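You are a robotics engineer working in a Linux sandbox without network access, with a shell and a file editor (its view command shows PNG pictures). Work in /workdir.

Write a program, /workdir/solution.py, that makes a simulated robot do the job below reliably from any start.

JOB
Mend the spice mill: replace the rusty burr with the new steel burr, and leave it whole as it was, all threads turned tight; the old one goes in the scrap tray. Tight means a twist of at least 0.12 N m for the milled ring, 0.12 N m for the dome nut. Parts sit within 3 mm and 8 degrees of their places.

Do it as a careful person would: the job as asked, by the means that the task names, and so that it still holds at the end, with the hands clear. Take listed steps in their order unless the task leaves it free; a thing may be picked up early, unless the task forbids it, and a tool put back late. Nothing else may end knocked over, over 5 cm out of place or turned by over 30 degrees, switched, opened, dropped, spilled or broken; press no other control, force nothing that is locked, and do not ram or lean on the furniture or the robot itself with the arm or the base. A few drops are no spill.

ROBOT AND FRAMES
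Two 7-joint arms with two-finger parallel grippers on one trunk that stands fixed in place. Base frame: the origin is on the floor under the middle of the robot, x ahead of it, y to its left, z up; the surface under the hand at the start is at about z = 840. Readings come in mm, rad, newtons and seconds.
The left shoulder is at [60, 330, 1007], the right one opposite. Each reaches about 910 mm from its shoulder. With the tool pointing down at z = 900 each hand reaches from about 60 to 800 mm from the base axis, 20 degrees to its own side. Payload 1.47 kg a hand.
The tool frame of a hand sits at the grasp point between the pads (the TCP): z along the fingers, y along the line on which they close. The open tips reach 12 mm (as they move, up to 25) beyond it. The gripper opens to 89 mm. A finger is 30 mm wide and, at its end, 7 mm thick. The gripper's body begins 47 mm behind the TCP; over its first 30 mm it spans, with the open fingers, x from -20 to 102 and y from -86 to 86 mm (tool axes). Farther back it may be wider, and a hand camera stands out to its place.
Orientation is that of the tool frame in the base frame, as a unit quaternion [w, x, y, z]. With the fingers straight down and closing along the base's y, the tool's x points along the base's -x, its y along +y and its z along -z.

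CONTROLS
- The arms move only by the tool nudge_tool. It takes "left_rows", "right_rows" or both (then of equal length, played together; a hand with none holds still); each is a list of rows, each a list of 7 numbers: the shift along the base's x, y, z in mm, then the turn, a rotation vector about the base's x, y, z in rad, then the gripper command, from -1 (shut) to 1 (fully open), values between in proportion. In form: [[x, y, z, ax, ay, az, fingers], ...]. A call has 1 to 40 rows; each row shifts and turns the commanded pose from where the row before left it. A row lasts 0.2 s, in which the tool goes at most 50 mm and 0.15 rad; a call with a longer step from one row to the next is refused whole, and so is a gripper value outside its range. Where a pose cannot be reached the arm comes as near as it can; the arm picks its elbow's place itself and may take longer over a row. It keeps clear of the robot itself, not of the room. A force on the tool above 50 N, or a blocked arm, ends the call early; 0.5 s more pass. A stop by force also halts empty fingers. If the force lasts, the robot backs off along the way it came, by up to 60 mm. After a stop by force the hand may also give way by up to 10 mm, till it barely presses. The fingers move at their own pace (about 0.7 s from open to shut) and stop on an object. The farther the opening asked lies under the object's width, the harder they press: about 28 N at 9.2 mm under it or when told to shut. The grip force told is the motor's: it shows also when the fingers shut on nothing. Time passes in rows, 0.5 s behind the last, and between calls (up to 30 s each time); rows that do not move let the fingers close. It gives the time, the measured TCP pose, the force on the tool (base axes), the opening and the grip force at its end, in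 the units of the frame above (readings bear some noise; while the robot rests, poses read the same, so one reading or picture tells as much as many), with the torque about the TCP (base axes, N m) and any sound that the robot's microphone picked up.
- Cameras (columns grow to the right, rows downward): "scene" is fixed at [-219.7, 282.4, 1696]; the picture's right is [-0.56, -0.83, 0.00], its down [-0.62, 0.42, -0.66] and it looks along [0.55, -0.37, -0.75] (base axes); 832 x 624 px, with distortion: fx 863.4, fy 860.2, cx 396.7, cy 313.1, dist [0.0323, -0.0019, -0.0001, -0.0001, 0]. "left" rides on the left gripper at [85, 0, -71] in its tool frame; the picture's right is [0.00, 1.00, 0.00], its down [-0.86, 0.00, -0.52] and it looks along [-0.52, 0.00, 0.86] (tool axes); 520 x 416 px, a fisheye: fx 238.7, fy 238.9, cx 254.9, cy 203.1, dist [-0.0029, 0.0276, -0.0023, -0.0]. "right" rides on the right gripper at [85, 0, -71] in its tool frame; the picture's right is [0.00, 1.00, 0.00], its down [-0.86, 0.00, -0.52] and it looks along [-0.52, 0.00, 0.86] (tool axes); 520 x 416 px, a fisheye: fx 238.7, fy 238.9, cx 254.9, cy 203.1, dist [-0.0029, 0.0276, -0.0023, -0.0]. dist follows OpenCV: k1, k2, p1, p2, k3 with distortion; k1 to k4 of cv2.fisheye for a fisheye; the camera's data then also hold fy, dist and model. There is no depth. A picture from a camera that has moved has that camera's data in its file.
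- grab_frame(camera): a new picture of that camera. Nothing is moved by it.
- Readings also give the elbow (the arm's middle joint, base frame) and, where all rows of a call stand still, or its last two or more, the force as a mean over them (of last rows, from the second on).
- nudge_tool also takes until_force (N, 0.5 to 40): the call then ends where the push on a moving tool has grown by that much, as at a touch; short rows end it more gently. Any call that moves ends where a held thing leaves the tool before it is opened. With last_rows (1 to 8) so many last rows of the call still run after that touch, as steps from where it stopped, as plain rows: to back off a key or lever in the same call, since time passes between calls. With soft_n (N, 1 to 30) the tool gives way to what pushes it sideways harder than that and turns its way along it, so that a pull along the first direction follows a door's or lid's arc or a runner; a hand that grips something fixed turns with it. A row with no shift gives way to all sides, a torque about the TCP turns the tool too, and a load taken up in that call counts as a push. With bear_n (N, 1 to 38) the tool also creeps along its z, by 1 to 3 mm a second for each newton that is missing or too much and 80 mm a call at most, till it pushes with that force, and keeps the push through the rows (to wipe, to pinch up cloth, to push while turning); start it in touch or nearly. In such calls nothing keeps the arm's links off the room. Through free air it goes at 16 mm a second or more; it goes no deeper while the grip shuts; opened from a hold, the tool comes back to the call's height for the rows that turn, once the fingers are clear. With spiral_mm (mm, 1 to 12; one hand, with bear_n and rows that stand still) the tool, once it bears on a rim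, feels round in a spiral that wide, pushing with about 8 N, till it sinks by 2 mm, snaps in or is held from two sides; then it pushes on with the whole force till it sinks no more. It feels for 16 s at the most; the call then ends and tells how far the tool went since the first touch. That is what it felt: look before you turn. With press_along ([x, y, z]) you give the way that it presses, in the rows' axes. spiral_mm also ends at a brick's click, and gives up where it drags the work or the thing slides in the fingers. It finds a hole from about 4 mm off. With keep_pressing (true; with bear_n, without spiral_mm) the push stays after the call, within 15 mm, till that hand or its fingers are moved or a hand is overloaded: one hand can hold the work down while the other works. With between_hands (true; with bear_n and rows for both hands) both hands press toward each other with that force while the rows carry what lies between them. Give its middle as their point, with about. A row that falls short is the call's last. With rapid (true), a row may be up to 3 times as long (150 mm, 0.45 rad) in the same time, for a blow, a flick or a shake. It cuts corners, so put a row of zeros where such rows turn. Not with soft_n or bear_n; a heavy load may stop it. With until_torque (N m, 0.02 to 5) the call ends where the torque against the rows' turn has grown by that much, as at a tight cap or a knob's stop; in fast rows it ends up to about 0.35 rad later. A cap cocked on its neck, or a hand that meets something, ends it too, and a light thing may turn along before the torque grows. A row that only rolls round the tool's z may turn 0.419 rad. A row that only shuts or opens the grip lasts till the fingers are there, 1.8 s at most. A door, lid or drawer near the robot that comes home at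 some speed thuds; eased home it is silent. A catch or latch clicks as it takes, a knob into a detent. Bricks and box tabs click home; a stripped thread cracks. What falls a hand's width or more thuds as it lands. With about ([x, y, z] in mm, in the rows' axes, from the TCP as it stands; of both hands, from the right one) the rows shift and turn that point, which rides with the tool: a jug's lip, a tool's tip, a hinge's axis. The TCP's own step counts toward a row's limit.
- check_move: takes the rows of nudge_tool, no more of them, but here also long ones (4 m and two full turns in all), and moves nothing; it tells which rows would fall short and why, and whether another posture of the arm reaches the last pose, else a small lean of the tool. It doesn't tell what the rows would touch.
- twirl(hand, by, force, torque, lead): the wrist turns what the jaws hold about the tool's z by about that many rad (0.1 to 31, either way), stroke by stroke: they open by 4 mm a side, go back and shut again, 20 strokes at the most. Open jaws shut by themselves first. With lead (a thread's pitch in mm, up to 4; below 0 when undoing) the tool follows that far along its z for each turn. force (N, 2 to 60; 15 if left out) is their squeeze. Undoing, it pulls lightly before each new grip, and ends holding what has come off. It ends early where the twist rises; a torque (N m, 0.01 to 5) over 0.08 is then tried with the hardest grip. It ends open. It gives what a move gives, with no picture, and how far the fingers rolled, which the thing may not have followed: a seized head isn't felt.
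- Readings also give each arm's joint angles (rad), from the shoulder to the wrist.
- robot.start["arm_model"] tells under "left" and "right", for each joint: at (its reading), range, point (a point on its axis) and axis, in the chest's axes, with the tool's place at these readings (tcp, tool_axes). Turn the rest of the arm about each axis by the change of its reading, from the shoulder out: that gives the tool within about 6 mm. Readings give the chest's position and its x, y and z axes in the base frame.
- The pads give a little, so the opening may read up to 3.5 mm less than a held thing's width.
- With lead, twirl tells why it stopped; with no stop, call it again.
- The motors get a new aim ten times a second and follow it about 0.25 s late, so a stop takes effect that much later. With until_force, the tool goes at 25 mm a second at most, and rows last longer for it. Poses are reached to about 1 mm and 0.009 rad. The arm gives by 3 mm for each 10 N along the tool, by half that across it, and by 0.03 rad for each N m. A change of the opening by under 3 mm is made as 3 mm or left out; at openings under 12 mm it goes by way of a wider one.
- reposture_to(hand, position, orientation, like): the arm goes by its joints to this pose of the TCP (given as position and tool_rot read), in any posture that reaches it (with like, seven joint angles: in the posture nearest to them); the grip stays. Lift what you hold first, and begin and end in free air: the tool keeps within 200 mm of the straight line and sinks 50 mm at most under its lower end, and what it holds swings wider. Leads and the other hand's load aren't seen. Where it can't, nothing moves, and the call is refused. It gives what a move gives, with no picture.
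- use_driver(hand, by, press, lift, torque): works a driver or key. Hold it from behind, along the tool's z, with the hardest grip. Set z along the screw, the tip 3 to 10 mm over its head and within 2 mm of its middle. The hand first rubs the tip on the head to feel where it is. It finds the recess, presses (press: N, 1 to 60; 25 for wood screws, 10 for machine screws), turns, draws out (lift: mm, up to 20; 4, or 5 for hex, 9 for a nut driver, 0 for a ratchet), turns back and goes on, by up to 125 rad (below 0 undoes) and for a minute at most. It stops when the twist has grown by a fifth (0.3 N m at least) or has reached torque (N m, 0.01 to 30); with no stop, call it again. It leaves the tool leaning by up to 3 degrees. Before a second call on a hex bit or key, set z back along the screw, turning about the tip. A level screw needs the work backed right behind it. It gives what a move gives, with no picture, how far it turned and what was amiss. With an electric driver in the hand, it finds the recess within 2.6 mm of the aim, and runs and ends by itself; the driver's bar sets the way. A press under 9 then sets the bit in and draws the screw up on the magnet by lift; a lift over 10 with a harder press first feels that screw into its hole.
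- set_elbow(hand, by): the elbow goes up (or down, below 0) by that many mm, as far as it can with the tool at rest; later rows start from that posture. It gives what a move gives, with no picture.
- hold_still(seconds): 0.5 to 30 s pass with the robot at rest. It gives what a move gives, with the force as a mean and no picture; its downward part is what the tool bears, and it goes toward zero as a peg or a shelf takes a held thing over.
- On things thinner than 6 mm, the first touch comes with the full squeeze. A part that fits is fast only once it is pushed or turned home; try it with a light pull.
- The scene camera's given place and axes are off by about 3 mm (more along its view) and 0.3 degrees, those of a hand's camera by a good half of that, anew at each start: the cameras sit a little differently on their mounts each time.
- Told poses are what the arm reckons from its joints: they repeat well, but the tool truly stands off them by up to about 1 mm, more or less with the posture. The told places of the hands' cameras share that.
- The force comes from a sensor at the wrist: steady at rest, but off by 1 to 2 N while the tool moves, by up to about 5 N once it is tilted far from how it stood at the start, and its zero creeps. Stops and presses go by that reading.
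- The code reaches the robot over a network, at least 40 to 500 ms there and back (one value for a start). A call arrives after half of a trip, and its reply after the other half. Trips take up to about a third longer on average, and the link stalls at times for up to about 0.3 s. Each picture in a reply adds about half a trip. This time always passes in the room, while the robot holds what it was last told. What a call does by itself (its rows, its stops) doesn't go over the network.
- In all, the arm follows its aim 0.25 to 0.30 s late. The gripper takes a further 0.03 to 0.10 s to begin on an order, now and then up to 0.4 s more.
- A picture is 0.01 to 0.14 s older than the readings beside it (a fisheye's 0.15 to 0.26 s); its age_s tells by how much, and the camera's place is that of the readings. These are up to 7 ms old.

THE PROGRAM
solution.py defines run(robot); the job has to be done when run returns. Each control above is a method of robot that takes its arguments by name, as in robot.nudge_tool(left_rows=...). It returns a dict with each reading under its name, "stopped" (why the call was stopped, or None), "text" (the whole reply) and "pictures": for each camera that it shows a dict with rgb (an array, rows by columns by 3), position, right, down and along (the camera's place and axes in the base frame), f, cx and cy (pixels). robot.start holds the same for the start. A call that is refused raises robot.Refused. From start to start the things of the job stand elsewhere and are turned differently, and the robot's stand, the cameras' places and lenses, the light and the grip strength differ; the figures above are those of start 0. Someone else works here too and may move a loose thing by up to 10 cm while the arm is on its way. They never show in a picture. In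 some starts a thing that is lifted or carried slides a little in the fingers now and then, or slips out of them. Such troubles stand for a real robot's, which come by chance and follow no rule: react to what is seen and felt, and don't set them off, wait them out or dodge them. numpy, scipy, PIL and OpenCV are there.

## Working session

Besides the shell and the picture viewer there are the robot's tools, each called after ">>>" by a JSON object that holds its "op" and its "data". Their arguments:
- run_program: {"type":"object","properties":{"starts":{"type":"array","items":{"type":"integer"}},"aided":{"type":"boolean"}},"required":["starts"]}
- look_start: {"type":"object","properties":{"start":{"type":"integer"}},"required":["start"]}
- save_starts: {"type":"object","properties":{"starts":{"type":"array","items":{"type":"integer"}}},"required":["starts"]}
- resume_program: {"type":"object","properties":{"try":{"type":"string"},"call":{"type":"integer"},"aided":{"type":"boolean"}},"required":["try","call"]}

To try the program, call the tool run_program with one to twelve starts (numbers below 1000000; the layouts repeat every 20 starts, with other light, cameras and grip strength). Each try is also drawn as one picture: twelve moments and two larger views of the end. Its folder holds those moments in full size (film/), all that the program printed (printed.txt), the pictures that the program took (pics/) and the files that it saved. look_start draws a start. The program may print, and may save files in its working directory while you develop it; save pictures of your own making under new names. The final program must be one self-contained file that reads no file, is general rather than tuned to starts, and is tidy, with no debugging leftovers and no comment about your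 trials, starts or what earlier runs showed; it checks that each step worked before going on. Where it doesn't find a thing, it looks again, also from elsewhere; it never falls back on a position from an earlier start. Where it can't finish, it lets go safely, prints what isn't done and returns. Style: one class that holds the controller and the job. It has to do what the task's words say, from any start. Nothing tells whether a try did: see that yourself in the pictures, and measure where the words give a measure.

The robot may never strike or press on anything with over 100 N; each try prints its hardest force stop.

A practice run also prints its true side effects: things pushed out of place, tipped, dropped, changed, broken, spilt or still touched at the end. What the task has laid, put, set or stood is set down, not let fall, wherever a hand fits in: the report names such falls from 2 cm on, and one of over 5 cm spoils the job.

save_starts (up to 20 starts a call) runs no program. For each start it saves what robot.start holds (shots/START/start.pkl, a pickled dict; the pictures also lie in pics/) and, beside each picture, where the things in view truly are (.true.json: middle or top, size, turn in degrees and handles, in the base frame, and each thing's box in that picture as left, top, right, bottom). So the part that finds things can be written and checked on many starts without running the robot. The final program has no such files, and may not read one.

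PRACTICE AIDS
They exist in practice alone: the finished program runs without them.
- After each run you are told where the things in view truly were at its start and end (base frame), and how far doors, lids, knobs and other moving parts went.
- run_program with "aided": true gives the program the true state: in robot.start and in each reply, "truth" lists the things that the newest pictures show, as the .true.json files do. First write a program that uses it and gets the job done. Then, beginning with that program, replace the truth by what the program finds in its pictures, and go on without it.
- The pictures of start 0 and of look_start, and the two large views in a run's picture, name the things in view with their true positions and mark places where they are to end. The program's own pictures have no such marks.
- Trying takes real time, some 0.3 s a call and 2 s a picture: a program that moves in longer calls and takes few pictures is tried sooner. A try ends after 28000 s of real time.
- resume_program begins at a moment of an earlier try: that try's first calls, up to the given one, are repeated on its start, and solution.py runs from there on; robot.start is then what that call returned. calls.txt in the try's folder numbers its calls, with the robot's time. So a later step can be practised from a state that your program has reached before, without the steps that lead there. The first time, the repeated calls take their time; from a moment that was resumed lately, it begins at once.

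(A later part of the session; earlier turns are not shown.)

```bash
cd /workdir/work/v2; cat job.py tail.py
```

```text
    # ------------------------------------------------------------ finding things
    def picture(self):
        self.move(rest=1)
        picture = dict(self.robot.grab_frame(camera="left")["pictures"]["left"])
        picture["position"] = np.asarray(picture["position"]) + self.measured()[1].apply(self.camera_shift)
        return picture

    @staticmethod
    def lookouts_around(axis):
        return [axis + (x, y) for x in (-20, -110, 90) for y in (130, 350, -90)]

    def overviews(self, near):
        """(middle, picture) from high over the table: the main lookouts, then the others, each nearest first."""
        order = sorted(range(len(self.lookouts)), key=lambda i: (i > 2, np.linalg.norm(self.lookouts[i] - near)))
        for middle in [near] * bool(self.held) + [self.lookouts[i] for i in order]:
            position, lean = np.r_[middle, self.clear_height() if self.held else LOOKOUT], self.lean if self.held else 0
            yaw = next((yaw for yaw in (QUARTER, math.pi) if self.reaches(position, yaw, lean)), None)
            if yaw:
                self.travel(position, yaw, lean, None if self.held else FULL_OPENING)
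                picture = self.picture()
                if not self.held:
                    self.first_views.setdefault(tuple(middle), picture)
                yield middle, picture

    def seat_of(self, part):
        return np.r_[self.axis, TABLE + part.seat + self.on_mill.get(part, 0)]

    def mill_mark(self):
        return HOPPER if HOPPER in self.on_mill else PLATE

    def mill_from_above(self, xy, yaw=QUARTER):
        """Look straight down on the mill at xy: the picture, and the sight of its hopper or plate."""
        self.travel(np.r_[xy, SPINDLE_TOP + 70], yaw, 0, 60)
        picture, mark = self.picture(), self.mill_mark()
        floors = [TABLE + mark.seat + lifted for lifted in ([0, PIN_HEIGHT] if mark is HOPPER else [0])]
        rots = self.attitudes(mark, 10)
        if self.headings:
            rots = [Rotation.from_euler("z", self.headings[HOPPER])]
        sights = [self.sight(picture, mark, np.r_[xy, floor], rots, 15) for floor in floors]
        return picture, max(sights, key=lambda sight: sight.score)

    def mill_leads(self):
        yield self.axis
        for middle, picture in self.overviews(self.axis):
            mark = self.mill_mark()
            yield self.scan(picture, mark, np.r_[middle, TABLE + mark.seat], self.attitudes(mark, 15))[0].foot[:2]

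    def watch_mill(self):
        """Look at the mill, follow it if it has moved, and return the picture and the sight."""
        for xy in self.mill_leads():
            picture, sight = self.mill_from_above(xy)
            if sight.score > GOOD_MATCH and np.linalg.norm(sight.foot[:2] - xy) > 6:
                picture, sight = self.mill_from_above(sight.foot[:2])
            if sight.score > GOOD_MATCH:
                if np.linalg.norm(sight.foot[:2] - self.axis) > (1.3 if HOPPER in self.on_mill else 2.2):
                    self.axis, self.axis_seen, self.felt = sight.foot[:2], sight.foot[:2], []
                if HOPPER in self.on_mill:
                    self.on_mill[HOPPER] = round(sight.foot[2] - TABLE - HOPPER.seat)
                return picture, sight
        raise RuntimeError("the mill is not to be seen")

    def calibrate(self, sight):
        """The hand camera sits a little off its told place: shift it so that the sight falls on the axis."""
        error = self.axis - sight.foot[:2]
        if sight.score > GOOD_MATCH and np.linalg.norm(error) < 7:
            self.camera_shift += self.measured()[1].inv().apply(np.r_[error, 0])

    def fits(self, part, picture, sight):
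        """Whether the sight is really of this part, and not of another thing that looks like it."""
        middle = self.middle_of(part, sight)[:2]
        for other, place in self.loose.items():
            footprint = cv2.convexHull(self.points_of(other, place)[:, :2].astype(np.float32))
            if other not in (part, TRAY) and cv2.pointPolygonTest(footprint, tuple(middle), True) > -4:
                return False
        if np.abs(middle - self.axis).max() < 60:
            return False
        return part not in (OLD_BURR, NEW_BURR) or self.rusty(picture, part, sight) == (part is OLD_BURR)

    def floor_under(self, xy):
        tray = self.loose.get(TRAY)
        inside = tray and (np.abs(tray.rot.inv().apply(np.r_[xy, TABLE] - tray.foot)[:2]) < [47, 37]).all()
        return np.r_[xy, TABLE + (4 if inside else 0)]

    def peer_at(self, part, spot, close, yaws):
        """A picture of the spot from as near as the hand safely gets, or None."""
        for lean, height in [(0, 65)] * close + [(0, 130), (OLD_BURR.lean, 130), (0, 200)]:
            distance = (0, 0, part.height + height)
            yaw = self.stance(part, spot, distance, lean, FULL_OPENING, yaws, least_gap=10)
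            if yaw:
                self.travel(self.tcp_for(distance, spot, yaw, lean), yaw, lean, FULL_OPENING)
                return self.picture()
        return None

    def inspect(self, part, xy, sure):
        """Look closely for a loose part near xy: from higher up first if not sure, from another side if in doubt."""
        yaws = YAWS
        for _ in range(5):
            spot = self.floor_under(xy)
            picture = self.peer_at(part, spot, sure, yaws)
            sight = picture and self.attitude_in(picture, part, spot, part in self.fallen)
            if not sight or sight.score < FAIR_MATCH or not self.fits(part, picture, sight):
                return None
            xy, last = self.middle_of(part, sight)[:2], xy
            if sure and sight.score < GOOD_MATCH:
                yaws = [yaw for yaw in yaws if abs(yaw - self.yaw) > 1.5]
            elif sure and np.linalg.norm(xy - last) < 6:
                return sight
            sure = True
        return None

    def leads(self, part):
        """Places where a loose part may be, and whether it was left just there."""
        near = self.axis + (0, 130)
        if part in self.loose:
            near = self.middle_of(part, self.loose[part])[:2]
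            yield near, part not in self.fallen
            self.fallen.add(part)
        for middle, picture in self.overviews(near):
            for xy in self.news_in(picture, self.first_views[tuple(middle)], middle, self.surroundings(part))[:3]:
                yield xy, False
            sights = self.scan(picture, part, np.r_[middle, TABLE], self.attitudes(part, 12))
            for sight in [s for s in sights if s.score > FAIR_MATCH and self.fits(part, picture, s)][:2]:
                yield self.middle_of(part, sight)[:2], False

    def find(self, part):
        sight = next(filter(None, (self.inspect(part, xy, sure) for xy, sure in self.leads(part))), None)
        if sight is None:
            raise RuntimeError(f"the {part.name} is not to be seen")
        if part is HOPPER and (sight.rot * self.loose[part].rot.inv()).magnitude() > QUARTER:
            sight = sight._replace(rot=sight.rot * Rotation.from_euler("z", math.pi))
        self.loose[part] = sight
        self.fallen.discard(part)
        return sight

    def find_tray(self):
        near = self.loose[TRAY].foot[:2] + (0, 90) if TRAY in self.loose else self.axis + (0, 130)
        for middle, picture in self.overviews(near):
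            sight = self.tray_in(picture, middle)
            if sight:
                self.loose[TRAY] = sight
                return sight
        raise RuntimeError("the scrap tray is not to be seen")

    def locate(self, part):
        if part not in self.on_mill:
            return self.find(part)
        picture, sight = self.watch_mill()
        if part is CRANK:
            sight = self.sight(picture, CRANK, self.seat_of(CRANK), self.attitudes(CRANK, 6), 4)
        if part is HOPPER and not self.on_mill[HOPPER]:
            self.headings[HOPPER] = self.heading_of(sight.rot)
        return Sight(sight.score, self.seat_of(part), sight.rot)

    def free_spots(self, part, taken=()):
        """Places of bare table beside the mill, with room for the part and the fingers, best first."""
        points = np.vstack([*self.surroundings(part), *taken])[:, :2]
        knob = KNOB_REACH * np.array([math.cos(self.headings[CRANK]), math.sin(self.headings[CRANK])])
        spots = np.array([self.axis + (x, y) for x in range(-80, 131, 10) for y in range(200, 471, 10)])
        for middle, picture in self.overviews(self.axis + (0, 330)):
            room, gaps = self.room_in(picture, middle, 100), []
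            for centres in [spots, spots + knob] if part is CRANK else [spots]:
                columns, rows = np.round((centres - middle) / 2 + 100).astype(int).T
                in_view = np.abs(centres - middle).max(1) < 200
                gaps.append(room[rows.clip(0, 200), columns.clip(0, 200)] * in_view)
                gaps.append(np.linalg.norm(points - centres[:, None], axis=2).min(1))
            merits = np.minimum(np.min(gaps, 0) - part.radius, 50) - 0.03 * np.linalg.norm(spots - self.axis, axis=1)
            chosen = []
            while merits.max() > 15:
                chosen.append(np.r_[spots[merits.argmax()], TABLE])
                merits[np.linalg.norm(spots - chosen[-1][:2], axis=1) < 45] = 0
            if chosen:
                return chosen
        raise RuntimeError(f"there is no room for the {part.name}")

    def survey(self):
        """Find the mill, how its keyed parts point, the tray and the spare burr."""
        self.put_right_arm_aside()
        picture = dict(self.robot.start["pictures"]["left"])
        picture["position"] = np.asarray(picture["position"])
        sight = self.scan(picture, HOPPER, self.seat_of(HOPPER), self.attitudes(HOPPER, 15))[0]
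        if sight.score > GOOD_MATCH:
            self.axis = self.axis_seen = sight.foot[:2]
        picture, front = self.watch_mill()
        crank = self.sight(picture, CRANK, self.seat_of(CRANK), self.attitudes(CRANK, 6), 4)
        self.headings = {HOPPER: self.heading_of(front.rot), CRANK: self.heading_of(crank.rot)}
        if self.reaches(self.aim, 3 * QUARTER, 0):
            _, back = self.mill_from_above(self.axis, 3 * QUARTER)
            if back.score > GOOD_MATCH:
                self.axis = self.axis_seen = (front.foot[:2] + back.foot[:2]) / 2
                self.calibrate(back)
        self.lookouts = self.lookouts_around(self.axis)
        next(self.overviews(self.axis), None)
        self.find_tray()
        self.find(NEW_BURR)

    # ------------------------------------------------------------ threads
    def feel_axis(self):
        """A grip on a part that sits on the spindle tells where the axis is along the closing line."""
        position, rot = self.measured()
        across = rot.apply([0, 1, 0])[:2]
        self.felt = self.felt[-9:] + [(across, across @ position[:2])]
        lines = np.array([line for line, _ in self.felt])
        gaps = np.array([offset for _, offset in self.felt]) - lines @ self.axis_seen
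        self.axis = self.axis_seen + np.linalg.solve(lines.T @ lines + 0.3 * np.eye(2), lines.T @ gaps)

    def on_thread(self, idle):
        """Pull lightly: a part on its thread holds the hand back."""
        low = np.r_[self.aim[:2], self.measured()[0][2]]
        for pull in (1.6, 3.2):
            self.move(low + pull * UP, rest=3)
            if self.weight() - idle < -1.7:
                self.move(low)
                return True
        return False

    def lift_off(self):
        """Draw the held part off the spindle; return False, and lower it again, if it is held back."""
        low = self.aim
        if self.move(low + (SPINDLE_TOP + 10 - self.point(self.foot)[2]) * UP, step=5, until_force=8):
            self.move(low, step=5, until_force=12)
            return False
        self.on_mill.pop(self.held, None)
        return True

    def regrip(self, part, wrist):
        """Let go of a part on its thread, roll the wrist and grip it anew; return the weight felt with no load."""
        self.held = None
        loose = self.path(opening=part.width + 10, rest=1)
        tcp = self.seat_of(part) + (part.hold[2] - 0.3) * UP
        self.play(loose + self.path(tcp, self.yaw + wrist - self.wrist(), turn=0.4, rest=3, start=loose[-1]))
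        idle = self.weight()
        if not self.shut_on(part, part.width):
            raise RuntimeError(f"the {part.name} is not where it was on the spindle")
        self.foot = np.array(part.hold)
        self.feel_axis()
        return idle

    def stroke(self, part, wrist, turn, **options):
        """Turn the held part along its thread until the wrist stands at that angle; return why it stopped."""
        before, swing = self.yaw, wrist - self.wrist()
        tcp = np.r_[self.axis, self.aim[2] + part.pitch * swing / math.tau]
        stopped = self.move(tcp, before + swing, turn=turn, rest=2, **options)
        raised = self.on_mill[part] + part.pitch * (self.yaw - before) / math.tau
        self.on_mill[part] = float(np.clip(raised, 0, part.pitch * THREAD_TURNS))
        return stopped

    def unscrew(self, part):
        for _ in range(16):
            idle = self.regrip(part, -WRIST_SWING)
            self.stroke(part, WRIST_SWING, 0.4)
            self.feel_axis()
            if self.on_mill[part] > part.pitch * (THREAD_TURNS - 0.3) and not self.on_thread(idle) and self.lift_off():
                return
        raise RuntimeError(f"the {part.name} does not come off")

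    def start_thread(self, part, idle):
        """Turn the part on the thread's end under a light push; return whether it took."""
        self.move(self.aim - 1.2 * UP, rest=2)
        self.stroke(part, -WRIST_SWING, 0.2, until_torque=0.1)
        return self.on_thread(idle)

    def screw_on(self, part):
        for _ in range(16):
            self.regrip(part, WRIST_SWING)
            near_seat = self.on_mill[part] < 1.2 * part.pitch
            if self.stroke(part, -WRIST_SWING, 0.15 if near_seat else 0.4, until_torque=0.08) and self.tighten(part):
                return
        raise RuntimeError(f"the {part.name} does not get tight")

    def tighten(self, part):
        """Turn on slowly; return whether the twist got well over the one asked for."""
        self.regrip(part, max(self.wrist(), -0.5))
        tight = self.stroke(part, self.wrist() - 0.9, 0.08, until_torque=TIGHT)
        for _ in range(4):                  # a stop springs the hand back, so the last turns are plain ones
            self.move(yaw=self.yaw - 0.08)
            if self.state["left_torque"][2] > TIGHT + 0.03:
                break
        return bool(tight)

    # ------------------------------------------------------------ taking and putting
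    def grip_yaws(self, part, sight):
        """Keyed parts are taken across their bar, round ones from any side."""
        if part.period:
            yaw = self.heading_of(sight.rot) % math.pi
            return [yaw for yaw in (yaw, yaw + math.pi) if 0.7 < yaw < 5.6]
        return [QUARTER] if part in self.on_mill else YAWS

    def grip(self, part, sight, shunned):
        """Close the fingers on the part where it was seen; return whether they hold it."""
        mounted, opening = part in self.on_mill, part.width + 14
        yaws = self.grip_yaws(part, sight)
        fresh = [yaw for yaw in yaws if all(abs(yaw - other) > 0.6 for other in shunned)] or yaws
        yaw = min(yaws) if mounted else self.stance(part, sight.foot, part.hold, part.lean, opening, fresh)
        if yaw is None:
            raise RuntimeError(f"the {part.name} is out of reach")
        shunned.append(yaw)
        goal = self.tcp_for(part.hold, sight.foot, yaw, part.lean)
        depth = SPINDLE_TOP - sight.foot[2] if mounted and part.lean else 14 if part is HOPPER else part.height
        self.travel(goal + (depth + 6) * UP, yaw, part.lean, opening)
        self.centre(part.hold, sight.foot[:2])
        if not self.move(np.r_[self.aim[:2], goal[2]], step=5, until_force=6):
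            self.centre(part.hold, sight.foot[:2])
            if self.shut_on(part, part.width):
                position, rot = self.measured()
                self.foot = rot.inv().apply(sight.foot - position) * [1, 0, 1]
                self.twist = self.heading_of(sight.rot) - yaw
                return True
            self.move(opening=opening, rest=1)
        self.glide(np.r_[self.aim[:2], goal[2] + depth + 6], step=15)
        return False

    def righting_grips(self, part, sight):
        """Ways to take a toppled part, best first: (tcp, yaw, lean, width, the lean and yaws to set it down with).

        Where the hand has no room to lean, the part is only laid down elsewhere, another way round."""
        points, axis = self.points_of(part, sight), sight.rot.apply(UP)
        upside_down = axis[2] < -0.94
        foot_end = self.heading_of(sight.rot) + QUARTER if upside_down else math.atan2(-axis[1], -axis[0])
        turns = (0, math.pi) if upside_down or part in (SPACER, RING) else (0,)
        ways = [(turn, *RIGHTING_LEANS) for turn in turns]
        for turn, lean, last_lean in ways + [(quarters * QUARTER, 0, 0) for quarters in (0, 2, 1, 3)]:
            yaw = (foot_end + turn) % math.tau
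            local = self.orientation(yaw, 0).inv().apply(points)
            middle = self.orientation(yaw, 0).apply(local.min(0) + local.max(0)) / 2
            width = np.ptp(local[:, 1])
            tcp = self.floor_under(middle[:2]) + (self.tip_depth(width, lean) + 0.3) * UP
            if last_lean:                   # the part has to stick out beyond the fingers, to meet the table first
                down = self.orientation(yaw, lean - last_lean).apply(UP)
                lack = max(self.tip_depth(width, last_lean) + 2.5, 24) - ((points - tcp) @ down).max()
                tcp[:2] -= max(0, lack) * down[:2] / (down[:2] @ down[:2])
            if 0.7 < yaw < 5.6 and self.stance(part, tcp, (0, 0, 0), lean, width + 12, [yaw]):
                yield tcp, yaw, lean, width, last_lean, [y for y in YAWS if last_lean or math.cos(y - turn) < 0.01]

    def stand_up(self, part, sight):
        """Take a toppled part from above, lean the hand over so that the part comes about upright, and set it down."""
        spots = self.free_spots(part)
        self.unwind()
        self.fallen.add(part)
        for tcp, yaw, lean, width, last_lean, last_yaws in self.righting_grips(part, sight):
            points = self.orientation(yaw, lean).inv().apply(self.points_of(part, sight) - tcp) * [1, 0, 1]
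            foot = points[self.orientation(0, last_lean).apply(points)[:, 2].argmin()]
            for spot in spots:
                last_yaw = self.stance(part, spot, foot, last_lean, width + 12, last_yaws, least_gap=8)
                if not last_yaw:
                    continue
                self.travel(tcp + 40 * UP, yaw, lean, width + 12)
                self.move(tcp, step=4, until_force=4)
                if self.measured()[0][2] > tcp[2] + 3 or not self.shut_on(part, width):
                    self.move(opening=width + 12, rest=1)
                    return
                self.foot, self.twist = foot, 0
                self.pick_up()
                if not self.set_down(spot, last_yaw, last_lean):
                    self.park(self.free_spots(part, [spot])[0])
                return
        raise RuntimeError(f"the {part.name} lies where the hand cannot take it")

    def pick_up(self):
        del self.loose[self.held]
        self.glide(self.aim + 20 * UP, step=8)

    def take(self, part):
        shunned = []
        for _ in range(8):
            self.unwind()
            sight = self.locate(part)
            if sight.rot.apply(UP)[2] < 0.9:
                self.stand_up(part, sight)
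            elif self.grip(part, sight, shunned):
                break
            elif part in self.on_mill and len(shunned) > 1:
                del self.on_mill[part]
                self.loose[part] = Sight(0.0, np.r_[self.axis + (0, 100), TABLE], sight.rot)
                self.fallen.add(part)
        else:
            raise RuntimeError(f"the fingers get no hold of the {part.name}")
        if part not in self.on_mill:
            self.pick_up()
            return
        self.feel_axis()
        if part is CRANK:                   # its knob weighs it down, so it hangs cocked and has to be set level
            lean = -CRANK_DROOP * math.cos(self.twist)
            self.move(self.tcp_for(self.foot, self.point(self.foot), self.yaw, lean), lean=lean)
        if part.pitch:
            self.unscrew(part)
        elif not self.lift_off():
            raise InterruptedError(f"the {part.name} sticks on the spindle")

    def set_down(self, spot, yaw, lean):
        """Stand the held part on the spot; return False, still holding it, if something else is met there."""
        part = self.held
        self.travel(self.tcp_for(self.foot, spot + 32 * UP, yaw, lean), yaw, lean)
        touched = self.move(self.aim - 18 * UP, step=5, until_force=4) or self.move(self.aim - 20 * UP, step=2, until_force=3)
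        foot = self.point(self.foot)
        if not touched or foot[2] > spot[2] + 12:
            self.rise()
            return False
        self.loose[part] = Sight(1.0, np.r_[foot[:2], spot[2]], Rotation.from_euler("z", yaw + self.twist))
        self.release()
        self.glide(self.aim + 40 * UP, step=20)
        return True

    def thread_onto_spindle(self):
        """Lower the held part over the spindle, and feel round for it if the part comes to rest too high."""
        part = self.held
        goal = TABLE + part.seat + part.pitch * THREAD_TURNS
        self.centre(self.foot, self.axis)
        for attempt in range(5):
            self.move(self.aim + (goal - 5 - self.point(self.foot)[2]) * UP, step=2.5, until_force=3.5)
            short = self.point(self.foot)[2] - goal
            if short < (16 if part in (NEW_BURR, SPACER) else 9 if attempt else 1.5 if part is NUT else 4):
                return True
            if part is HOPPER and attempt % 2 and short < PIN_HEIGHT + 9:
                swings = 0.06 * np.sin(np.linspace(0, math.tau, 17))
                self.play([(self.aim, self.yaw + swing, 0, 0) for swing in swings], bear_n=4)
            else:
                self.move(rest=3, bear_n=6, spiral_mm=2.5, press_along=[0, 0, -1])
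        return False

    def fit(self):
        """Put the held part in its place on the mill; return whether it sits there."""
        part, yaw = self.held, QUARTER
        if part.period:
            yaw = (self.headings[part] - self.twist - 0.6) % math.tau + 0.6
        self.travel(self.tcp_for(self.foot, np.r_[self.axis, SPINDLE_TOP + 12], yaw, part.lean), yaw, part.lean)
        self.move(yaw=yaw + WRIST_SWING - self.wrist() if part.pitch else yaw, rest=3)
        idle = self.weight()
        home = self.thread_onto_spindle()
        self.on_mill[part] = part.pitch * THREAD_TURNS
        if home and part.pitch:
            home = self.start_thread(part, idle)
        if not home and self.lift_off():
            self.park(self.free_spots(part)[0])
            self.watch_mill()
            return False
        if part.pitch:
            self.screw_on(part)
        self.release()
        self.glide(np.r_[self.aim[:2], self.clear_height()], step=15)
        self.watch_mill()
        return self.on_mill[part] <= 1.5 * part.pitch

    def park(self, spot):
        taken, yaw = [], self.yaw if self.held.period else float(np.clip(self.yaw, QUARTER, 3 * QUARTER))
        for _ in range(3):
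            if self.set_down(spot, yaw, self.lean):
                return True
            taken.append(spot)
            spot = self.free_spots(self.held, taken)[0]
        raise RuntimeError(f"the {self.held.name} cannot be set down")

    def scrap(self):
        """Stand the held part in the tray; return whether it is seen there."""
        part = self.held
        if not any(self.set_down(self.floor_under(self.find_tray().foot[:2]), QUARTER, part.lean) for _ in range(3)):
            raise RuntimeError(f"the {part.name} cannot be set down in the tray")
        self.find_tray()
        return self.floor_under(self.find(part).foot[:2])[2] > TABLE

    def after_slip(self):
        """Note where the part has gone: back down the spindle, or to the table under the hand."""
        part, foot = self.held, self.point(self.foot)
        self.held = None
        self.move(opening=part.width + 14, rest=6)
        if np.linalg.norm(foot[:2] - self.axis) < 8:
            self.on_mill.setdefault(part, part.pitch * THREAD_TURNS)
        else:
            self.on_mill.pop(part, None)
            self.loose[part] = Sight(0.0, np.r_[foot[:2], TABLE], Rotation.from_euler("z", self.yaw + self.twist))
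            self.fallen.add(part)
        self.glide(np.r_[self.aim[:2], max(self.aim[2], self.clear_height())], step=15)

    def carry(self, part, put):
        """Take the part and put it, until it is where it belongs."""
        for _ in range(4):
            try:
                self.take(part)
                if put():
                    return
            except InterruptedError as trouble:
                print(f"{trouble}; taking it again")
                self.after_slip()
        raise RuntimeError(f"the {part.name} does not get to its place")

    # ------------------------------------------------------------ the job
    def take_off(self, part):
        spot = self.free_spots(part)[0]
        self.carry(part, lambda: self.park(spot))

    def steps(self):
        yield "find the mill, the tray and the steel burr", self.survey
        yield "take off the dome nut", lambda: self.take_off(NUT)
        yield "set the camera by the spindle", lambda: self.calibrate(self.mill_from_above(self.axis)[1])
        for part in (CRANK, RING, HOPPER, SPACER):
            yield f"take off the {part.name}", lambda part=part: self.take_off(part)
        yield "put the rusty burr in the scrap tray", lambda: self.carry(OLD_BURR, self.scrap)
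        for part in (NEW_BURR, SPACER, HOPPER, RING, CRANK, NUT):
            yield f"fit the {part.name}", lambda part=part: self.carry(part, self.fit)

    def withdraw(self):
        """Set down whatever is still held, and take the hand up and away."""
        self.deadline = self.state["clock"] + 120
        try:
            if self.held and self.held not in self.on_mill:
                self.park(self.free_spots(self.held)[0])
        except (RuntimeError, InterruptedError, self.robot.Refused) as trouble:
            print(trouble)
            self.held = None
            self.move(np.r_[self.aim[:2], TABLE], step=5, until_force=4)
        self.release()
        self.move(np.r_[self.aim[:2], LOOKOUT], step=20)

    def run(self):
        steps = list(self.steps())
        try:
            while steps:
                steps[0][1]()
                steps.pop(0)
            print("The mill is whole again with the steel burr; the rusty burr is in the scrap tray.")
        except (RuntimeError, InterruptedError, self.robot.Refused) as trouble:
            print(f"Stopped, as {trouble}. Not done: {'; '.join(name for name, _ in steps)}.")
        self.withdraw()


def run(robot):
    MillJob(robot).run()
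```

```bash
cd /workdir/work/v2; cat see.py; cat build.sh ed.py dev.py e2.py e2p.py summ.py
```

```text
    # ------------------------------------------------------------ pictures
    @staticmethod
    def plan_view(picture, middle, half, scale):
        """The level plane through middle as the fisheye sees it, in log colours; columns run along x, rows along y."""
        steps = np.arange(-half, half + 1) / scale
        x, y = np.meshgrid(middle[0] + steps, middle[1] + steps)
        rays = np.dstack([x, y, np.full_like(x, middle[2])]) - picture["position"]
        right, down, along = (rays @ np.asarray(picture[axis]) for axis in ("right", "down", "along"))
        aside = np.maximum(np.hypot(right, down), 1e-9)
        angle = np.arctan2(aside, along)
        bent = angle * np.polyval([*picture["dist"][3::-1], 1], angle ** 2) / aside
        columns = (picture["cx"] + picture["f"] * right * bent).astype(np.float32)
        rows = (picture["cy"] + picture["fy"] * down * bent).astype(np.float32)
        view = cv2.remap(picture["rgb"].astype(np.float32), columns, rows, cv2.INTER_CUBIC)
        return np.log(np.maximum(view, 0) + 25)

    @staticmethod
    def edges(image, faint):
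        """Edge directions as doubled angles, of length near 1 where the edge is well over faint."""
        image = cv2.GaussianBlur(image, (0, 0), 1.0)
        gx, gy = (np.atleast_3d(cv2.Scharr(image, cv2.CV_32F, *way, scale=1 / 32)) for way in ((1, 0), (0, 1)))
        field = np.dstack([(gx * gx - gy * gy).sum(2), (2 * gx * gy).sum(2)])
        return field / ((gx * gx + gy * gy).sum(2, keepdims=True) + faint ** 2)

    @staticmethod
    def facing(foot, rot, eye):
        """1 where a part's top is turned to the eye, -1 where its foot is."""
        return rot.apply(UP) @ (eye - foot) / np.linalg.norm(eye - foot)

    def sketch(self, part, foot, rot, eye, middle):
        """The part's outline as (corners, shade) in the plane through middle, seen from eye."""
        outline, facing = OUTLINES[part], self.facing(foot, rot, eye)
        faces = outline.upper if facing > 0.25 else outline.lower if facing < -0.25 else []
        shapes = []
        for piece, shade in [(body, 1) for body in outline.bodies] + faces:
            rays = rot.apply(piece) + foot - eye
            shapes.append((eye[:2] - middle[:2] + rays[:, :2] * (middle[2] - eye[2]) / rays[:, 2:], shade))
        return shapes

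    def match(self, picture, part, spot, rots, reach):
        """The best fit of the part, turned by one of rots and resting within reach of spot."""
        eye, points = picture["position"], np.vstack(OUTLINES[part].bodies)
        middle = spot + OUTLINES[part].level * UP
        scale = min(3.0, 2 * picture["f"] / np.linalg.norm(eye - middle), 75 / reach)
        feet = [spot - np.r_[rot.apply(UP)[:2] * part.height / 2, rot.apply(points)[:, 2].min()] for rot in rots]
        sketches = [self.sketch(part, foot, rot, eye, middle) for foot, rot in zip(feet, rots)]
        half = 5 + int(scale * max(np.abs(corners).max() for shapes in sketches for corners, _ in shapes))
        slack = 1 + math.ceil(reach * scale)
        view = self.plan_view(picture, middle, half + slack, scale)
        seen = self.edges(2 * view - view.mean(2, keepdims=True), 0.03)
        sights = []
        for foot, rot, shapes in zip(feet, rots, sketches):
            canvas = np.zeros((2 * half + 1,) * 2, np.uint8)
            for corners, shade in shapes:
                hull = cv2.convexHull(np.round((corners * scale + half) * 16).astype(np.int32))
                cv2.fillConvexPoly(canvas, hull, 100 * shade, cv2.LINE_AA, 4)
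            drawn = self.edges(canvas.astype(np.float32), 15)
            scores = cv2.matchTemplate(seen, drawn, cv2.TM_CCORR) / np.linalg.norm(drawn, axis=2).sum()
            row, column = np.unravel_index(scores[1:-1, 1:-1].argmax(), (2 * slack - 1,) * 2)
            peak = scores[row:row + 3, column:column + 3]
            fine = [(a - c) / min(2 * (a - 2 * b + c), -1e-6) for a, b, c in (peak[1], peak[:, 1])]
            shift = (np.array([column, row]) + 1 - slack + np.clip(fine, -1, 1)) / scale
            sights.append(Sight(peak[1, 1], foot + np.r_[shift, 0], rot))
        return max(sights, key=lambda sight: sight.score)

    @staticmethod
    def middle_of(part, sight):
        return sight.foot + sight.rot.apply(UP) * part.height / 2

    @staticmethod
    def heading_of(rot):
        x, y, _ = rot.apply([1, 0, 0])
        return math.atan2(y, x)

    @staticmethod
    def points_of(part, sight):
        return sight.foot + sight.rot.apply(np.vstack(OUTLINES[part].bodies))

    @staticmethod
    def attitudes(part, step, tilts=(0, 0)):
        """The part standing, or lying with those tilts, at headings that are step degrees apart."""
        span = math.degrees(part.period) if tilts in ((0, 0), (180, 0)) else 360
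        return [Rotation.from_euler("xyz", [*tilts, heading], degrees=True) for heading in np.arange(0, span or 1, step)]

    def sight(self, picture, part, spot, rots, reach):
        """Match the part, then refine its place and attitude."""
        best = self.match(picture, part, spot, rots, reach)
        for step in np.radians([6, 3, 1.5, 0.75]):
            tipped = np.cross(UP, best.rot.apply(UP))
            axes = [UP, tipped / np.linalg.norm(tipped)] if np.linalg.norm(tipped) > 0.05 else [UP] * bool(part.period)
            rots = [best.rot] + [Rotation.from_rotvec(way * step * axis) * best.rot for axis in axes for way in (1, -1)]
            reach = 3 + KNOB_REACH * step * (part is CRANK)
            best = self.match(picture, part, np.r_[self.middle_of(part, best)[:2], spot[2]], rots, reach)
        return best

    def scan(self, picture, part, middle, rots):
        """The likeliest sights of the part within about 200 mm of middle, best first."""
        tiles = [middle + [x, y, 0] for x in range(-160, 161, 80) for y in range(-160, 161, 80)]
        rough = sorted((self.match(picture, part, tile, rots, 42) for tile in tiles), key=lambda sight: -sight.score)
        fine = [self.sight(picture, part, np.r_[self.middle_of(part, sight)[:2], middle[2]], [sight.rot], 5)
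                for sight in rough[:8]]
        fine.sort(key=lambda sight: -sight.score)
        return [s for i, s in enumerate(fine) if all(np.linalg.norm(s.foot - other.foot) > 20 for other in fine[:i])]

    def news_in(self, picture, first_picture, middle, known):
        """The places that show most edges which the first picture lacked, leaving out the known things."""
        def sharpness(of):
            view = cv2.GaussianBlur(self.plan_view(of, np.r_[middle, TABLE + 5], 220, 1.0), (0, 0), 1.0)
            return cv2.morphologyEx(view, cv2.MORPH_GRADIENT, np.ones((3, 3))).max(2)

        news = np.clip(sharpness(picture) - cv2.dilate(sharpness(first_picture), np.ones((5, 5))) - 0.05, 0, 0.1)
        eye, hidden = picture["position"], np.zeros(news.shape, np.uint8)
        for rays in (points - eye for points in known):
            corners = eye[:2] - middle + 220 + rays[:, :2] * (TABLE + 5 - eye[2]) / rays[:, 2:]
            cv2.fillConvexPoly(hidden, cv2.convexHull(corners.astype(np.int32)), 1)
        news = cv2.GaussianBlur(news * (1 - cv2.dilate(hidden, np.ones((11, 11)))), (0, 0), 10)
        peaks = np.argwhere((news == cv2.dilate(news, np.ones((41, 41)))) & (news > 0.008))
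        return [middle + peak[::-1] - 220 for peak in sorted(peaks, key=lambda peak: -news[tuple(peak)])]

    def shows_hole(self, picture, sight):
        """Whether a black hole is seen in the foot: by its outline alone, the nut looks alike either way up."""
        red = self.plan_view(picture, sight.foot, 14, 2.0)[..., 0]
        dark = cv2.blur(red, (5, 5))[10:19, 10:19].min() < np.median(red) - 0.8
        return dark and self.facing(sight.foot, sight.rot, picture["position"]) < -0.25

    def attitude_in(self, picture, part, spot, fallen):
        """The sight of a part near the spot: standing, or lying in any of its ways if it may have fallen."""
        ways = [self.attitudes(part, 8)]
        for tilts in part.topples * fallen:
            rots = self.attitudes(part, 6 if part is CRANK else 15, tilts)
            ways += [rots[first:first + 6] for first in range(0, len(rots), 6)] if part is NUT else [rots]
        sights = [self.sight(picture, part, spot, rots, 45 if part is CRANK else 25) for rots in ways]
        return max(sights, key=lambda sight: sight.score + 0.3 * (part is NUT and self.shows_hole(picture, sight)))

    def rusty(self, picture, part, sight):
        warmth = self.plan_view(picture, self.middle_of(part, sight), 150, 1.0) @ [1, -1, 0]
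        return warmth[142:159, 142:159].mean() > np.median(warmth) + 0.12

    def tray_in(self, picture, middle):
        """The tray, if a red oblong of its size is in view."""
        red = cv2.GaussianBlur(self.plan_view(picture, np.r_[middle, TABLE + 15], 250, 1.0), (0, 0), 1.5) @ [1, -2, 1]
        mask = (red > np.median(red) + 0.5).astype(np.uint8)
        for contour in cv2.findContours(mask, cv2.RETR_EXTERNAL, cv2.CHAIN_APPROX_SIMPLE)[0]:
            centre, sides, heading = cv2.minAreaRect(contour)
            if np.abs(np.sort(sides) - [80, 100]).max() < 14 and cv2.contourArea(contour) > 0.6 * np.prod(sides):
                rot = Rotation.from_euler("z", heading + 90 * (sides[0] < sides[1]), degrees=True)
                return Sight(1.0, np.r_[middle + centre - 250, TABLE], rot)
        return None

    def room_in(self, picture, middle, half):
        """For each point of a plan view with 2 mm to the pixel: how far bare table reaches around it."""
        view = self.plan_view(picture, np.r_[middle, TABLE], half, 0.5)
        view = cv2.medianBlur(cv2.morphologyEx(view, cv2.MORPH_CLOSE, np.ones((3, 3))), 5)
        colour = view - view.mean(2, keepdims=True)
        odd = np.linalg.norm(colour - np.median(colour, (0, 1)), axis=2) > 0.15
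        steep = cv2.morphologyEx(view, cv2.MORPH_GRADIENT, np.ones((3, 3))).max(2) > 0.2
        return 2 * cv2.distanceTransform((~(odd | steep)).astype(np.uint8), cv2.DIST_L2, 5)

cd /workdir/work/v2; cat head.py arm.py see.py job.py ${@:-tail.py} > /workdir/solution.py; python -m pyflakes /workdir/solution.py 2>/dev/null; python -c "import ast;ast.parse(open('/workdir/solution.py').read())"; wc -l /workdir/solution.py
def sub(f, a, b):
    s=open(f).read(); assert s.count(a)==1, (f,a,s.count(a)); open(f,'w').write(s.replace(a,b))
def between(f, a, b, new):
    s=open(f).read(); assert s.count(a)==1, (f,a,s.count(a)); i=s.index(a); j=s.index(b,i+len(a)); open(f,'w').write(s[:i]+new+s[j:])


import json, traceback, re, sys
SHORT = {'dome nut': 'dome nut', 'crank': 'mill crank', 'milled ring': 'milled ring', 'hopper': 'mill hopper', 'brass spacer': 'brass spacer', 'rusty burr': 'rusty burr', 'steel burr': 'new steel burr', 'mill': 'spice mill base', 'scrap tray': 'scrap tray'}
class Spy:
    def __init__(s, robot):
        s.r = robot; s.start = robot.start; s.Refused = robot.Refused; s.T = {}; s.n = 0; s.f = open('log.txt', 'w'); s.pics = []; s.clock = 0
        s.truth(robot.start); s.gf = [0]
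    def truth(s, rep):
        for t in rep.get('truth', []) or []:
            if 'centre' in t and t['name'] != 'walnut': s.T[t['name']] = t
    def tstr(s, part):
        t = s.T.get(SHORT.get(part.name))
        return '' if t is None else 'TRUE %s y%d t%d z%s' % ([int(v) for v in t['centre'][:2]], t['yaw'], t['tilt'], int(t['foot_top_z'][0]))
    def log(s, *a):
        print(*a, file=s.f); s.f.flush()
    def __getattr__(s, name):
        def f(**kw):
            if s.n > 2000: raise SystemError('call limit')
            rep = getattr(s.r, name)(**kw); s.n += 1; s.truth(rep); s.clock = rep.get('clock', s.clock)
            fr = sys._getframe(1); names = []
            while fr and len(names) < 3:
                if fr.f_code.co_name not in ('play', 'move', 'glide', '<lambda>', 'picture', '<genexpr>', 'wrap'): names.append(fr.f_code.co_name)
                fr = fr.f_back
            if name == 'grab_frame':
                s.pics.append(dict(n=s.n, cam=kw['camera'], tag='<'.join(names), T={k: [v['centre'], v['yaw'], v['tilt'], v['foot_top_z']] for k, v in s.T.items() if 'yaw' in v and 'tilt' in v}))
                json.dump(s.pics, open('pics_truth.json', 'w'))
                s.log(s.n, s.clock, 'PIC', len(s.pics) - 1, '<'.join(names))
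            elif name == 'check_move':
                if 'every row is in reach' not in rep['text']: s.log(s.n, 'CHECK', '<'.join(names), rep['text'][:200].replace('\n', ' | '))
            elif 'left_position' in rep:
                extra = [l for l in rep['text'].split('\n') if not re.match(r'(left|right)[_ ](position|tool_rot|force|mean|torque|width|grasp|joint|elbow)|clock|chest', l)]
                ex = ' | '.join(extra).replace('the force on the tool changed by as much as was asked', 'FORCE').replace("; the commanded pose now lies on the row's line, as far along as the tool got", '').replace('; the commanded pose is now the measured one', '').replace(' (left hand)', '')
                q = rep['left_joint angles']; s.gf.append(rep['left_grasp_force'])
                s.log(s.n, s.clock, '<'.join(names[:2]), 'p', *rep['left_position'], 'F', *np.round(rep.get('left_mean force', rep['left_force']), 1), 'tz', rep['left_torque'][2], 'w', rep['left_width'], 'q', round(q[0], 2), round(q[6], 2), ex[:260])
                if 'spiral_mm' in kw: print('spiral', s.n, end='; ')
            return rep
        return f

def show(v):
    if isinstance(v, Sight): return 'S(%.2f %s h%.1f t%.0f)' % (v.score, v.foot.round(1), math.degrees(MillJob.heading_of(v.rot)), math.degrees(math.acos(np.clip(v.rot.apply(UP)[2], -1, 1))))
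    if isinstance(v, Part): return v.name
    if isinstance(v, dict): return 'pic'
    if isinstance(v, (list, tuple)): return '[' + ' '.join(show(x) for x in v[:4]) + ']'
    if isinstance(v, np.ndarray): return str(v.round(1)) if v.size < 5 else 'arr'
    if isinstance(v, float): return '%.2f' % v
    return str(v) if isinstance(v, (bool, int, type(None), np.bool_)) else '.'
def traced(name):
    fn = getattr(MillJob, name)
    def wrap(s, *a, **k):
        try: r = fn(s, *a, **k)
        except Exception as e:
            s.robot.log('   ##', name, 'RAISED', repr(e))
            if name == 'carry' or name == 'survey': s.robot.log(traceback.format_exc())
            raise
        part = next((x for x in a if isinstance(x, Part)), s.held)
        s.robot.log('   ##', name, *[show(x) for x in a[:3]], '->', show(r), 'axis', s.axis.round(1), s.robot.tstr(part) if part else s.robot.tstr(PLATE), 'shift %s' % s.camera_shift.round(1) if name == 'calibrate' else '')
        return r
    setattr(MillJob, name, wrap)
for _n in 'sight scan mill_from_above calibrate inspect find_tray locate free_spots stance grip tighten start_thread thread_onto_spindle set_down carry survey after_slip stand_up lift_off news_in'.split():
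    if hasattr(MillJob, _n) and _n != 'sight': traced(_n)

def run(robot):
    spy = Spy(robot); job = MillJob(spy)
    try:
        job.run(); print('END', spy.clock, spy.n, 'gf', max(spy.gf))
    except Exception as e:
        print('CRASH', spy.n, spy.clock, repr(e)); spy.log(traceback.format_exc())

def run(robot):
    spy = Spy(robot); job = MillJob(spy)
    job.axis = job.axis_seen = np.array([370., -79.9]); job.camera_shift = np.array([0.5, 1.2, 0]); job.on_mill = dict.fromkeys((OLD_BURR, SPACER, HOPPER, RING), 0.0)
    job.headings = {HOPPER: QUARTER, CRANK: -QUARTER}
    for p, x, y, h in ((NUT, 359, 199, 0), (CRANK, 250, 250, -90), (NEW_BURR, 303, 122, 0), (TRAY, 420, 90, 90)):
        job.loose[p] = Sight(1, np.array([x, y, TABLE]), Rotation.from_euler('z', h, degrees=True))
    job.posture = [1.185, -0.398, -0.457, 1.682, -0.176, 1.813, -2.426]; job.lookouts = job.lookouts_around(job.axis); job.unwind()
    for _ in zip(range(3), job.overviews(job.axis)): pass
    rng = np.random.default_rng(SEED)
    def slip(part, land):
        job.rise()
        a = rng.uniform(0, math.tau); d = np.array([math.cos(a), math.sin(a)])
        job.travel(np.r_[land - 80 * d, job.clear_height()], job.yaw, job.lean)
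        poses = job.path(np.r_[land + 30 * d, job.aim[2]], step=25)
        poses = [(p, y, l, 0 if i < 1 else part.width + 5) for i, (p, y, l, o) in enumerate(poses)]
        job.held = None; job.play(poses); job.held = part
        job.after_slip()
        print('\n', part.name, spy.n, spy.tstr(part), end=' ')
    for part in SEQ:
        job.deadline = spy.clock + 350
        try:
            land = job.free_spots(part)[0][:2]
            try:
                job.take(part); slip(part, land)
            except InterruptedError:
                job.after_slip(); print('\n REAL', part.name, spy.n, spy.tstr(part), end=' ')
            t = spy.clock
            job.carry(part, lambda: print('took', spy.tstr(part), end=' ') or job.park(np.r_[land, TABLE]))
            print('->', int(spy.clock - t), end='')
        except Exception as e:
            print('FAIL', repr(e), spy.tstr(part), end=''); spy.log(traceback.format_exc()); job.held = None; job.take_measured_pose(); job.deadline = spy.clock + 500; job.move(opening=80, rest=2); job.rise()
            job.loose[part] = Sight(0.0, np.r_[spy.T[SHORT[part.name]]['centre'][:2], TABLE], Rotation.identity()); job.fallen.add(part)
SEED=5; SEQ=[CRANK,CRANK,CRANK,NUT,CRANK,NUT,CRANK,NUT,CRANK]
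import sys,glob,re,numpy as np
for d in sorted(glob.glob('/workdir/runs/%s_start*'%sys.argv[1]),key=lambda d:int(d.split('start')[1])):
    L=open(d+'/log.txt').read().split('\n'); out=[]
    def feet(pat): return [tuple(round(float(v)) for v in re.search(r'-> S\([\d.]+ \[ *([-\d.]+) +([-\d.]+)',l).groups()) for l in L if pat in l and '-> S(' in l]
    for nm,pat in (('burr','## inspect steel burr'),('tray','## find_tray')):
        f=feet(pat)
        if f and np.ptp(f,axis=0).max()>6: out.append(f'{nm} moved {f}')
    n=sum('-> None' in l and '## inspect' in l for l in L)
    if n: out.append(f'inspect misses {n}')
    n=sum('-> False' in l and '## ' in l for l in L)
    if n: out.append('False: '+','.join(l.split()[1] for l in L if '-> False' in l and '## ' in l))
    tw=[];cur=[];idle=0
    for l in L:
        m=re.search(r' tz ([-\d.]+)',l)
        if 'regrip<' in l and m and 'shut_on' not in l: idle=float(m.group(1))
        if ' tighten<' in l: cur.append(float(m.group(1))-idle)
        if '## tighten' in l: tw.append('%.2f/%d'%(max(cur),len(cur))); cur=[]
    F=[(max(abs(float(v)) for v in m.groups()),l.split()[0],l.split()[2]) for l in L for m in [re.search(r' F ([-\d.]+) ([-\d.]+) ([-\d.]+)',l)] if m]
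    print(d.split('/')[-1],'tight',tw,'Fmax',max(F),'; '.join(out))
```

```bash
cd /workdir/runs; ls | tr '\n' ' '; echo; for d in 0[12]*_start* 03*_start*; do if [ -f $d/log.txt ] && grep -q "slipped" $d/printed.txt; then echo "== $d: $(grep -h slipped $d/printed.txt | sed 's/ slipped out of the fingers; taking it again//' | tr '\n' ';' | cut -c1-150)"; fi; done
```

```text
002_start13 003_start13 004_start13 005_start13 006_start13 007_start13 008_start13 009_start13 010_start13 011_start13 012_start0 012_start1 012_start10 012_start11 012_start2 012_start3 012_start4 012_start5 012_start6 012_start7 012_start8 012_start9 015_start1 015_start13 015_start16 015_start8 017_start0 017_start10 017_start16 017_start17 017_start18 017_start2 017_start21 017_start3 017_start4 017_start6 017_start8 017_start9 018_start17 018_start2 019_start12 019_start14 019_start15 019_start16 019_start17 019_start18 019_start19 019_start21 020_start12 020_start16 020_start17 020_start18 020_start22 020_start23 020_start24 020_start25 021_start18 022_start18 023_start25 024_start25 025_start25 026_start26 026_start27 026_start28 026_start29 026_start30 026_start31 026_start33 026_start36 027_start25 028_start25 029_start25 030_start25 031_start27 031_start30 031_start32 031_start34 031_start35 031_start37 031_start38 031_start39 
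== 017_start16: the dome nut slipped out;
== 017_start17: the mill hopper slipped out;
== 019_start12: the milled ring;the milled ring;the milled ring;the milled ring;
== 019_start14: the hopper;spiral 268; the milled ring;
== 019_start15: spiral 260; the milled ring;the milled ring;the milled ring;the milled ring;
== 019_start17: the milled ring;the milled ring;the milled ring;the milled ring;
== 019_start18: spiral 247; spiral 378; the dome nut;the dome nut;the dome nut;the dome nut;
== 019_start19: spiral 255; the dome nut;the dome nut;
== 019_start21: spiral 298; the hopper;the milled ring;the milled ring;the milled ring;
== 020_start12: the steel burr;
== 020_start22: the milled ring;
== 020_start24: spiral 303; the dome nut;
== 026_start26: the milled ring;
== 026_start27: spiral 308; the crank;
== 026_start30: spiral 252; spiral 277; spiral 302; spiral 384; the dome nut;the dome nut;
== 026_start36: spiral 307; spiral 309; spiral 311; spiral 313; spiral 315; the brass spacer;
== 027_start25: FAIL InterruptedError('the crank slipped out of the fingers') TRUE [283, 252] y-34 t78 z834FAIL RuntimeError('the crank is not to be seen') TRUE [283,
== 030_start25:  crank 33 TRUE [405, 412] y88 t162 z819 the crank;
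== 031_start30: the rusty burr;
== 031_start37: spiral 259; the brass spacer;spiral 311; the crank;
== 031_start38: the dome nut;the dome nut;
```

```bash
cd /workdir/runs; for d in 026_start* 031_start*; do grep -n -B2 -A0 "## after_slip" $d/log.txt | grep -v "^--" | cut -c1-170 | sed "s/^/$d /" | grep -v "## after_slip" | head -8; grep -h "## after_slip" $d/log.txt | cut -c1-170; done | head -70
```

```text
026_start26 396-331 624.5 after_slip<carry p 291.5 339.8 984.2 F -0.2 -0.1 -0.2 tz -0.01 w 45.9 q 0.92 -0.94 
026_start26 397-332 626.3 after_slip<carry p 291.5 339.2 1055.0 F -0.2 -0.1 -0.1 tz -0.01 w 45.9 q 0.96 -0.96 
   ## after_slip -> None axis [369.7 -30. ] TRUE [370, -30] y-90 t0 z840 
026_start27 113-96 194.6 after_slip<carry p 369.5 -29.2 1013.2 F 0.0 -0.1 0.0 tz 0.0 w 32.0 q 0.88 -0.71 
026_start27 114-97 196.1 after_slip<carry p 369.5 -29.4 1067.6 F 0.2 0.0 -0.3 tz 0.0 w 32.0 q 0.87 -0.71 
026_start27 459-381 741.0 after_slip<carry p 378.4 279.2 983.4 F 0.5 -0.1 0.2 tz 0.0 w 32.0 q 0.68 -1.16 
026_start27 460-382 742.8 after_slip<carry p 377.8 279.2 1054.6 F 0.2 0.0 0.1 tz 0.0 w 32.0 q 0.68 -1.17 
   ## after_slip -> None axis [369.8 -29.7] TRUE [370, -30] y-90 t0 z840 
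   ## after_slip -> None axis [369.9 -29.6] TRUE [370, -30] y-90 t0 z840 
026_start30 481-402 822.9 after_slip<carry p 347.1 139.5 886.4 F -0.7 -0.6 -0.7 tz 0.0 w 35.8 q 0.46 -1.02 
026_start30 482-403 826.4 after_slip<carry p 347.1 139.6 1067.7 F -1.0 -0.7 -1.1 tz -0.01 w 35.8 q 0.46 -1.02 
026_start30 818-695 1220.7 after_slip<carry p 344.4 139.1 1035.1 F -0.9 -0.8 -1.2 tz 0.01 w 35.8 q -0.02 1.44 
026_start30 819-696 1222.2 after_slip<carry p 344.5 138.9 1066.9 F -1.0 -0.6 -1.2 tz 0.01 w 35.8 q -0.03 1.46 
   ## after_slip -> None axis [419.9 -79.9] TRUE [420, -80] y-90 t0 z840 
   ## after_slip -> None axis [419.9 -79.9] TRUE [420, -80] y-90 t0 z840 
026_start31 115-98 178.4 after_slip<carry p 369.7 -80.8 1012.7 F 0.0 0.1 0.2 tz -0.02 w 32.0 q 0.9 -0.63 
026_start31 116-99 179.8 after_slip<carry p 369.6 -80.7 1066.9 F 0.3 0.1 0.2 tz -0.02 w 32.0 q 0.89 -0.62 
   ## after_slip -> None axis [369.9 -79.8] TRUE [370, -80] y-90 t0 z840 
026_start36 409-345 588.4 after_slip<carry p 500.9 169.6 1035.9 F 0.0 0.5 0.1 tz 0.02 w 30.0 q 0.47 -1.22 
026_start36 410-346 589.5 after_slip<carry p 501.1 169.5 1055.3 F 0.0 0.4 0.1 tz 0.03 w 30.0 q 0.46 -1.22 
   ## after_slip -> None axis [369.7 -79.9] TRUE [370, -80] y-90 t0 z840 
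031_start30 252-210 438.4 after_slip<carry p 419.6 -73.2 988.3 F -0.2 -0.6 -0.6 tz 0.0 w 31.7 q 0.69 -1.22 
031_start30 253-211 440.4 after_slip<carry p 419.7 -73.2 1054.8 F -0.4 -0.3 -0.7 tz 0.02 w 31.7 q 0.68 -1.11 
   ## after_slip -> None axis [420.  -79.5] TRUE [419, -79] y-90 t0 z840 
031_start37 336-279 466.8 after_slip<carry p 289.8 231.6 1019.0 F -0.1 0.0 -0.3 tz -0.01 w 30.1 q 0.68 -1.0 
031_start37 337-280 467.9 after_slip<carry p 289.1 232.0 1055.3 F -0.2 0.1 -0.3 tz 0.0 w 30.1 q 0.68 -1.0 
031_start37 566-475 794.5 after_slip<carry p 420.8 250.0 896.8 F 0.9 1.9 -0.5 tz -0.06 w 32.0 q 1.3 -1.92 
031_start37 567-476 797.2 after_slip<carry p 420.6 249.8 1055.8 F 0.9 2.0 -0.7 tz -0.05 w 32.0 q 1.06 -1.62 
   ## after_slip -> None axis [370.6 -77.2] TRUE [370, -80] y-90 t0 z840 
   ## after_slip -> None axis [372.1 -76.6] TRUE [371, -77] y-88 t0 z840 
031_start38 93-82 190.1 after_slip<carry p 536.9 161.3 1070.5 F 0.1 -0.1 -0.1 tz 0.01 w 36.0 q 0.27 1.86 
031_start38 94-83 191.4 after_slip<carry p 536.9 161.3 1070.5 F 0.0 -0.1 -0.0 tz 0.01 w 36.0 q 0.27 1.86 
031_start38 120-104 228.6 after_slip<carry p 563.8 129.5 1066.5 F 0.2 0.0 0.1 tz 0.0 w 36.0 q 0.31 0.92 
031_start38 121-105 229.8 after_slip<carry p 563.8 129.5 1066.5 F 0.2 0.0 -0.1 tz 0.0 w 36.0 q 0.31 0.92 
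   ## after_slip -> None axis [469.1  20. ] TRUE [469, 20] y-90 t0 z840 
   ## after_slip -> None axis [469.1  20. ] TRUE [469, 20] y-90 t0 z840 
```

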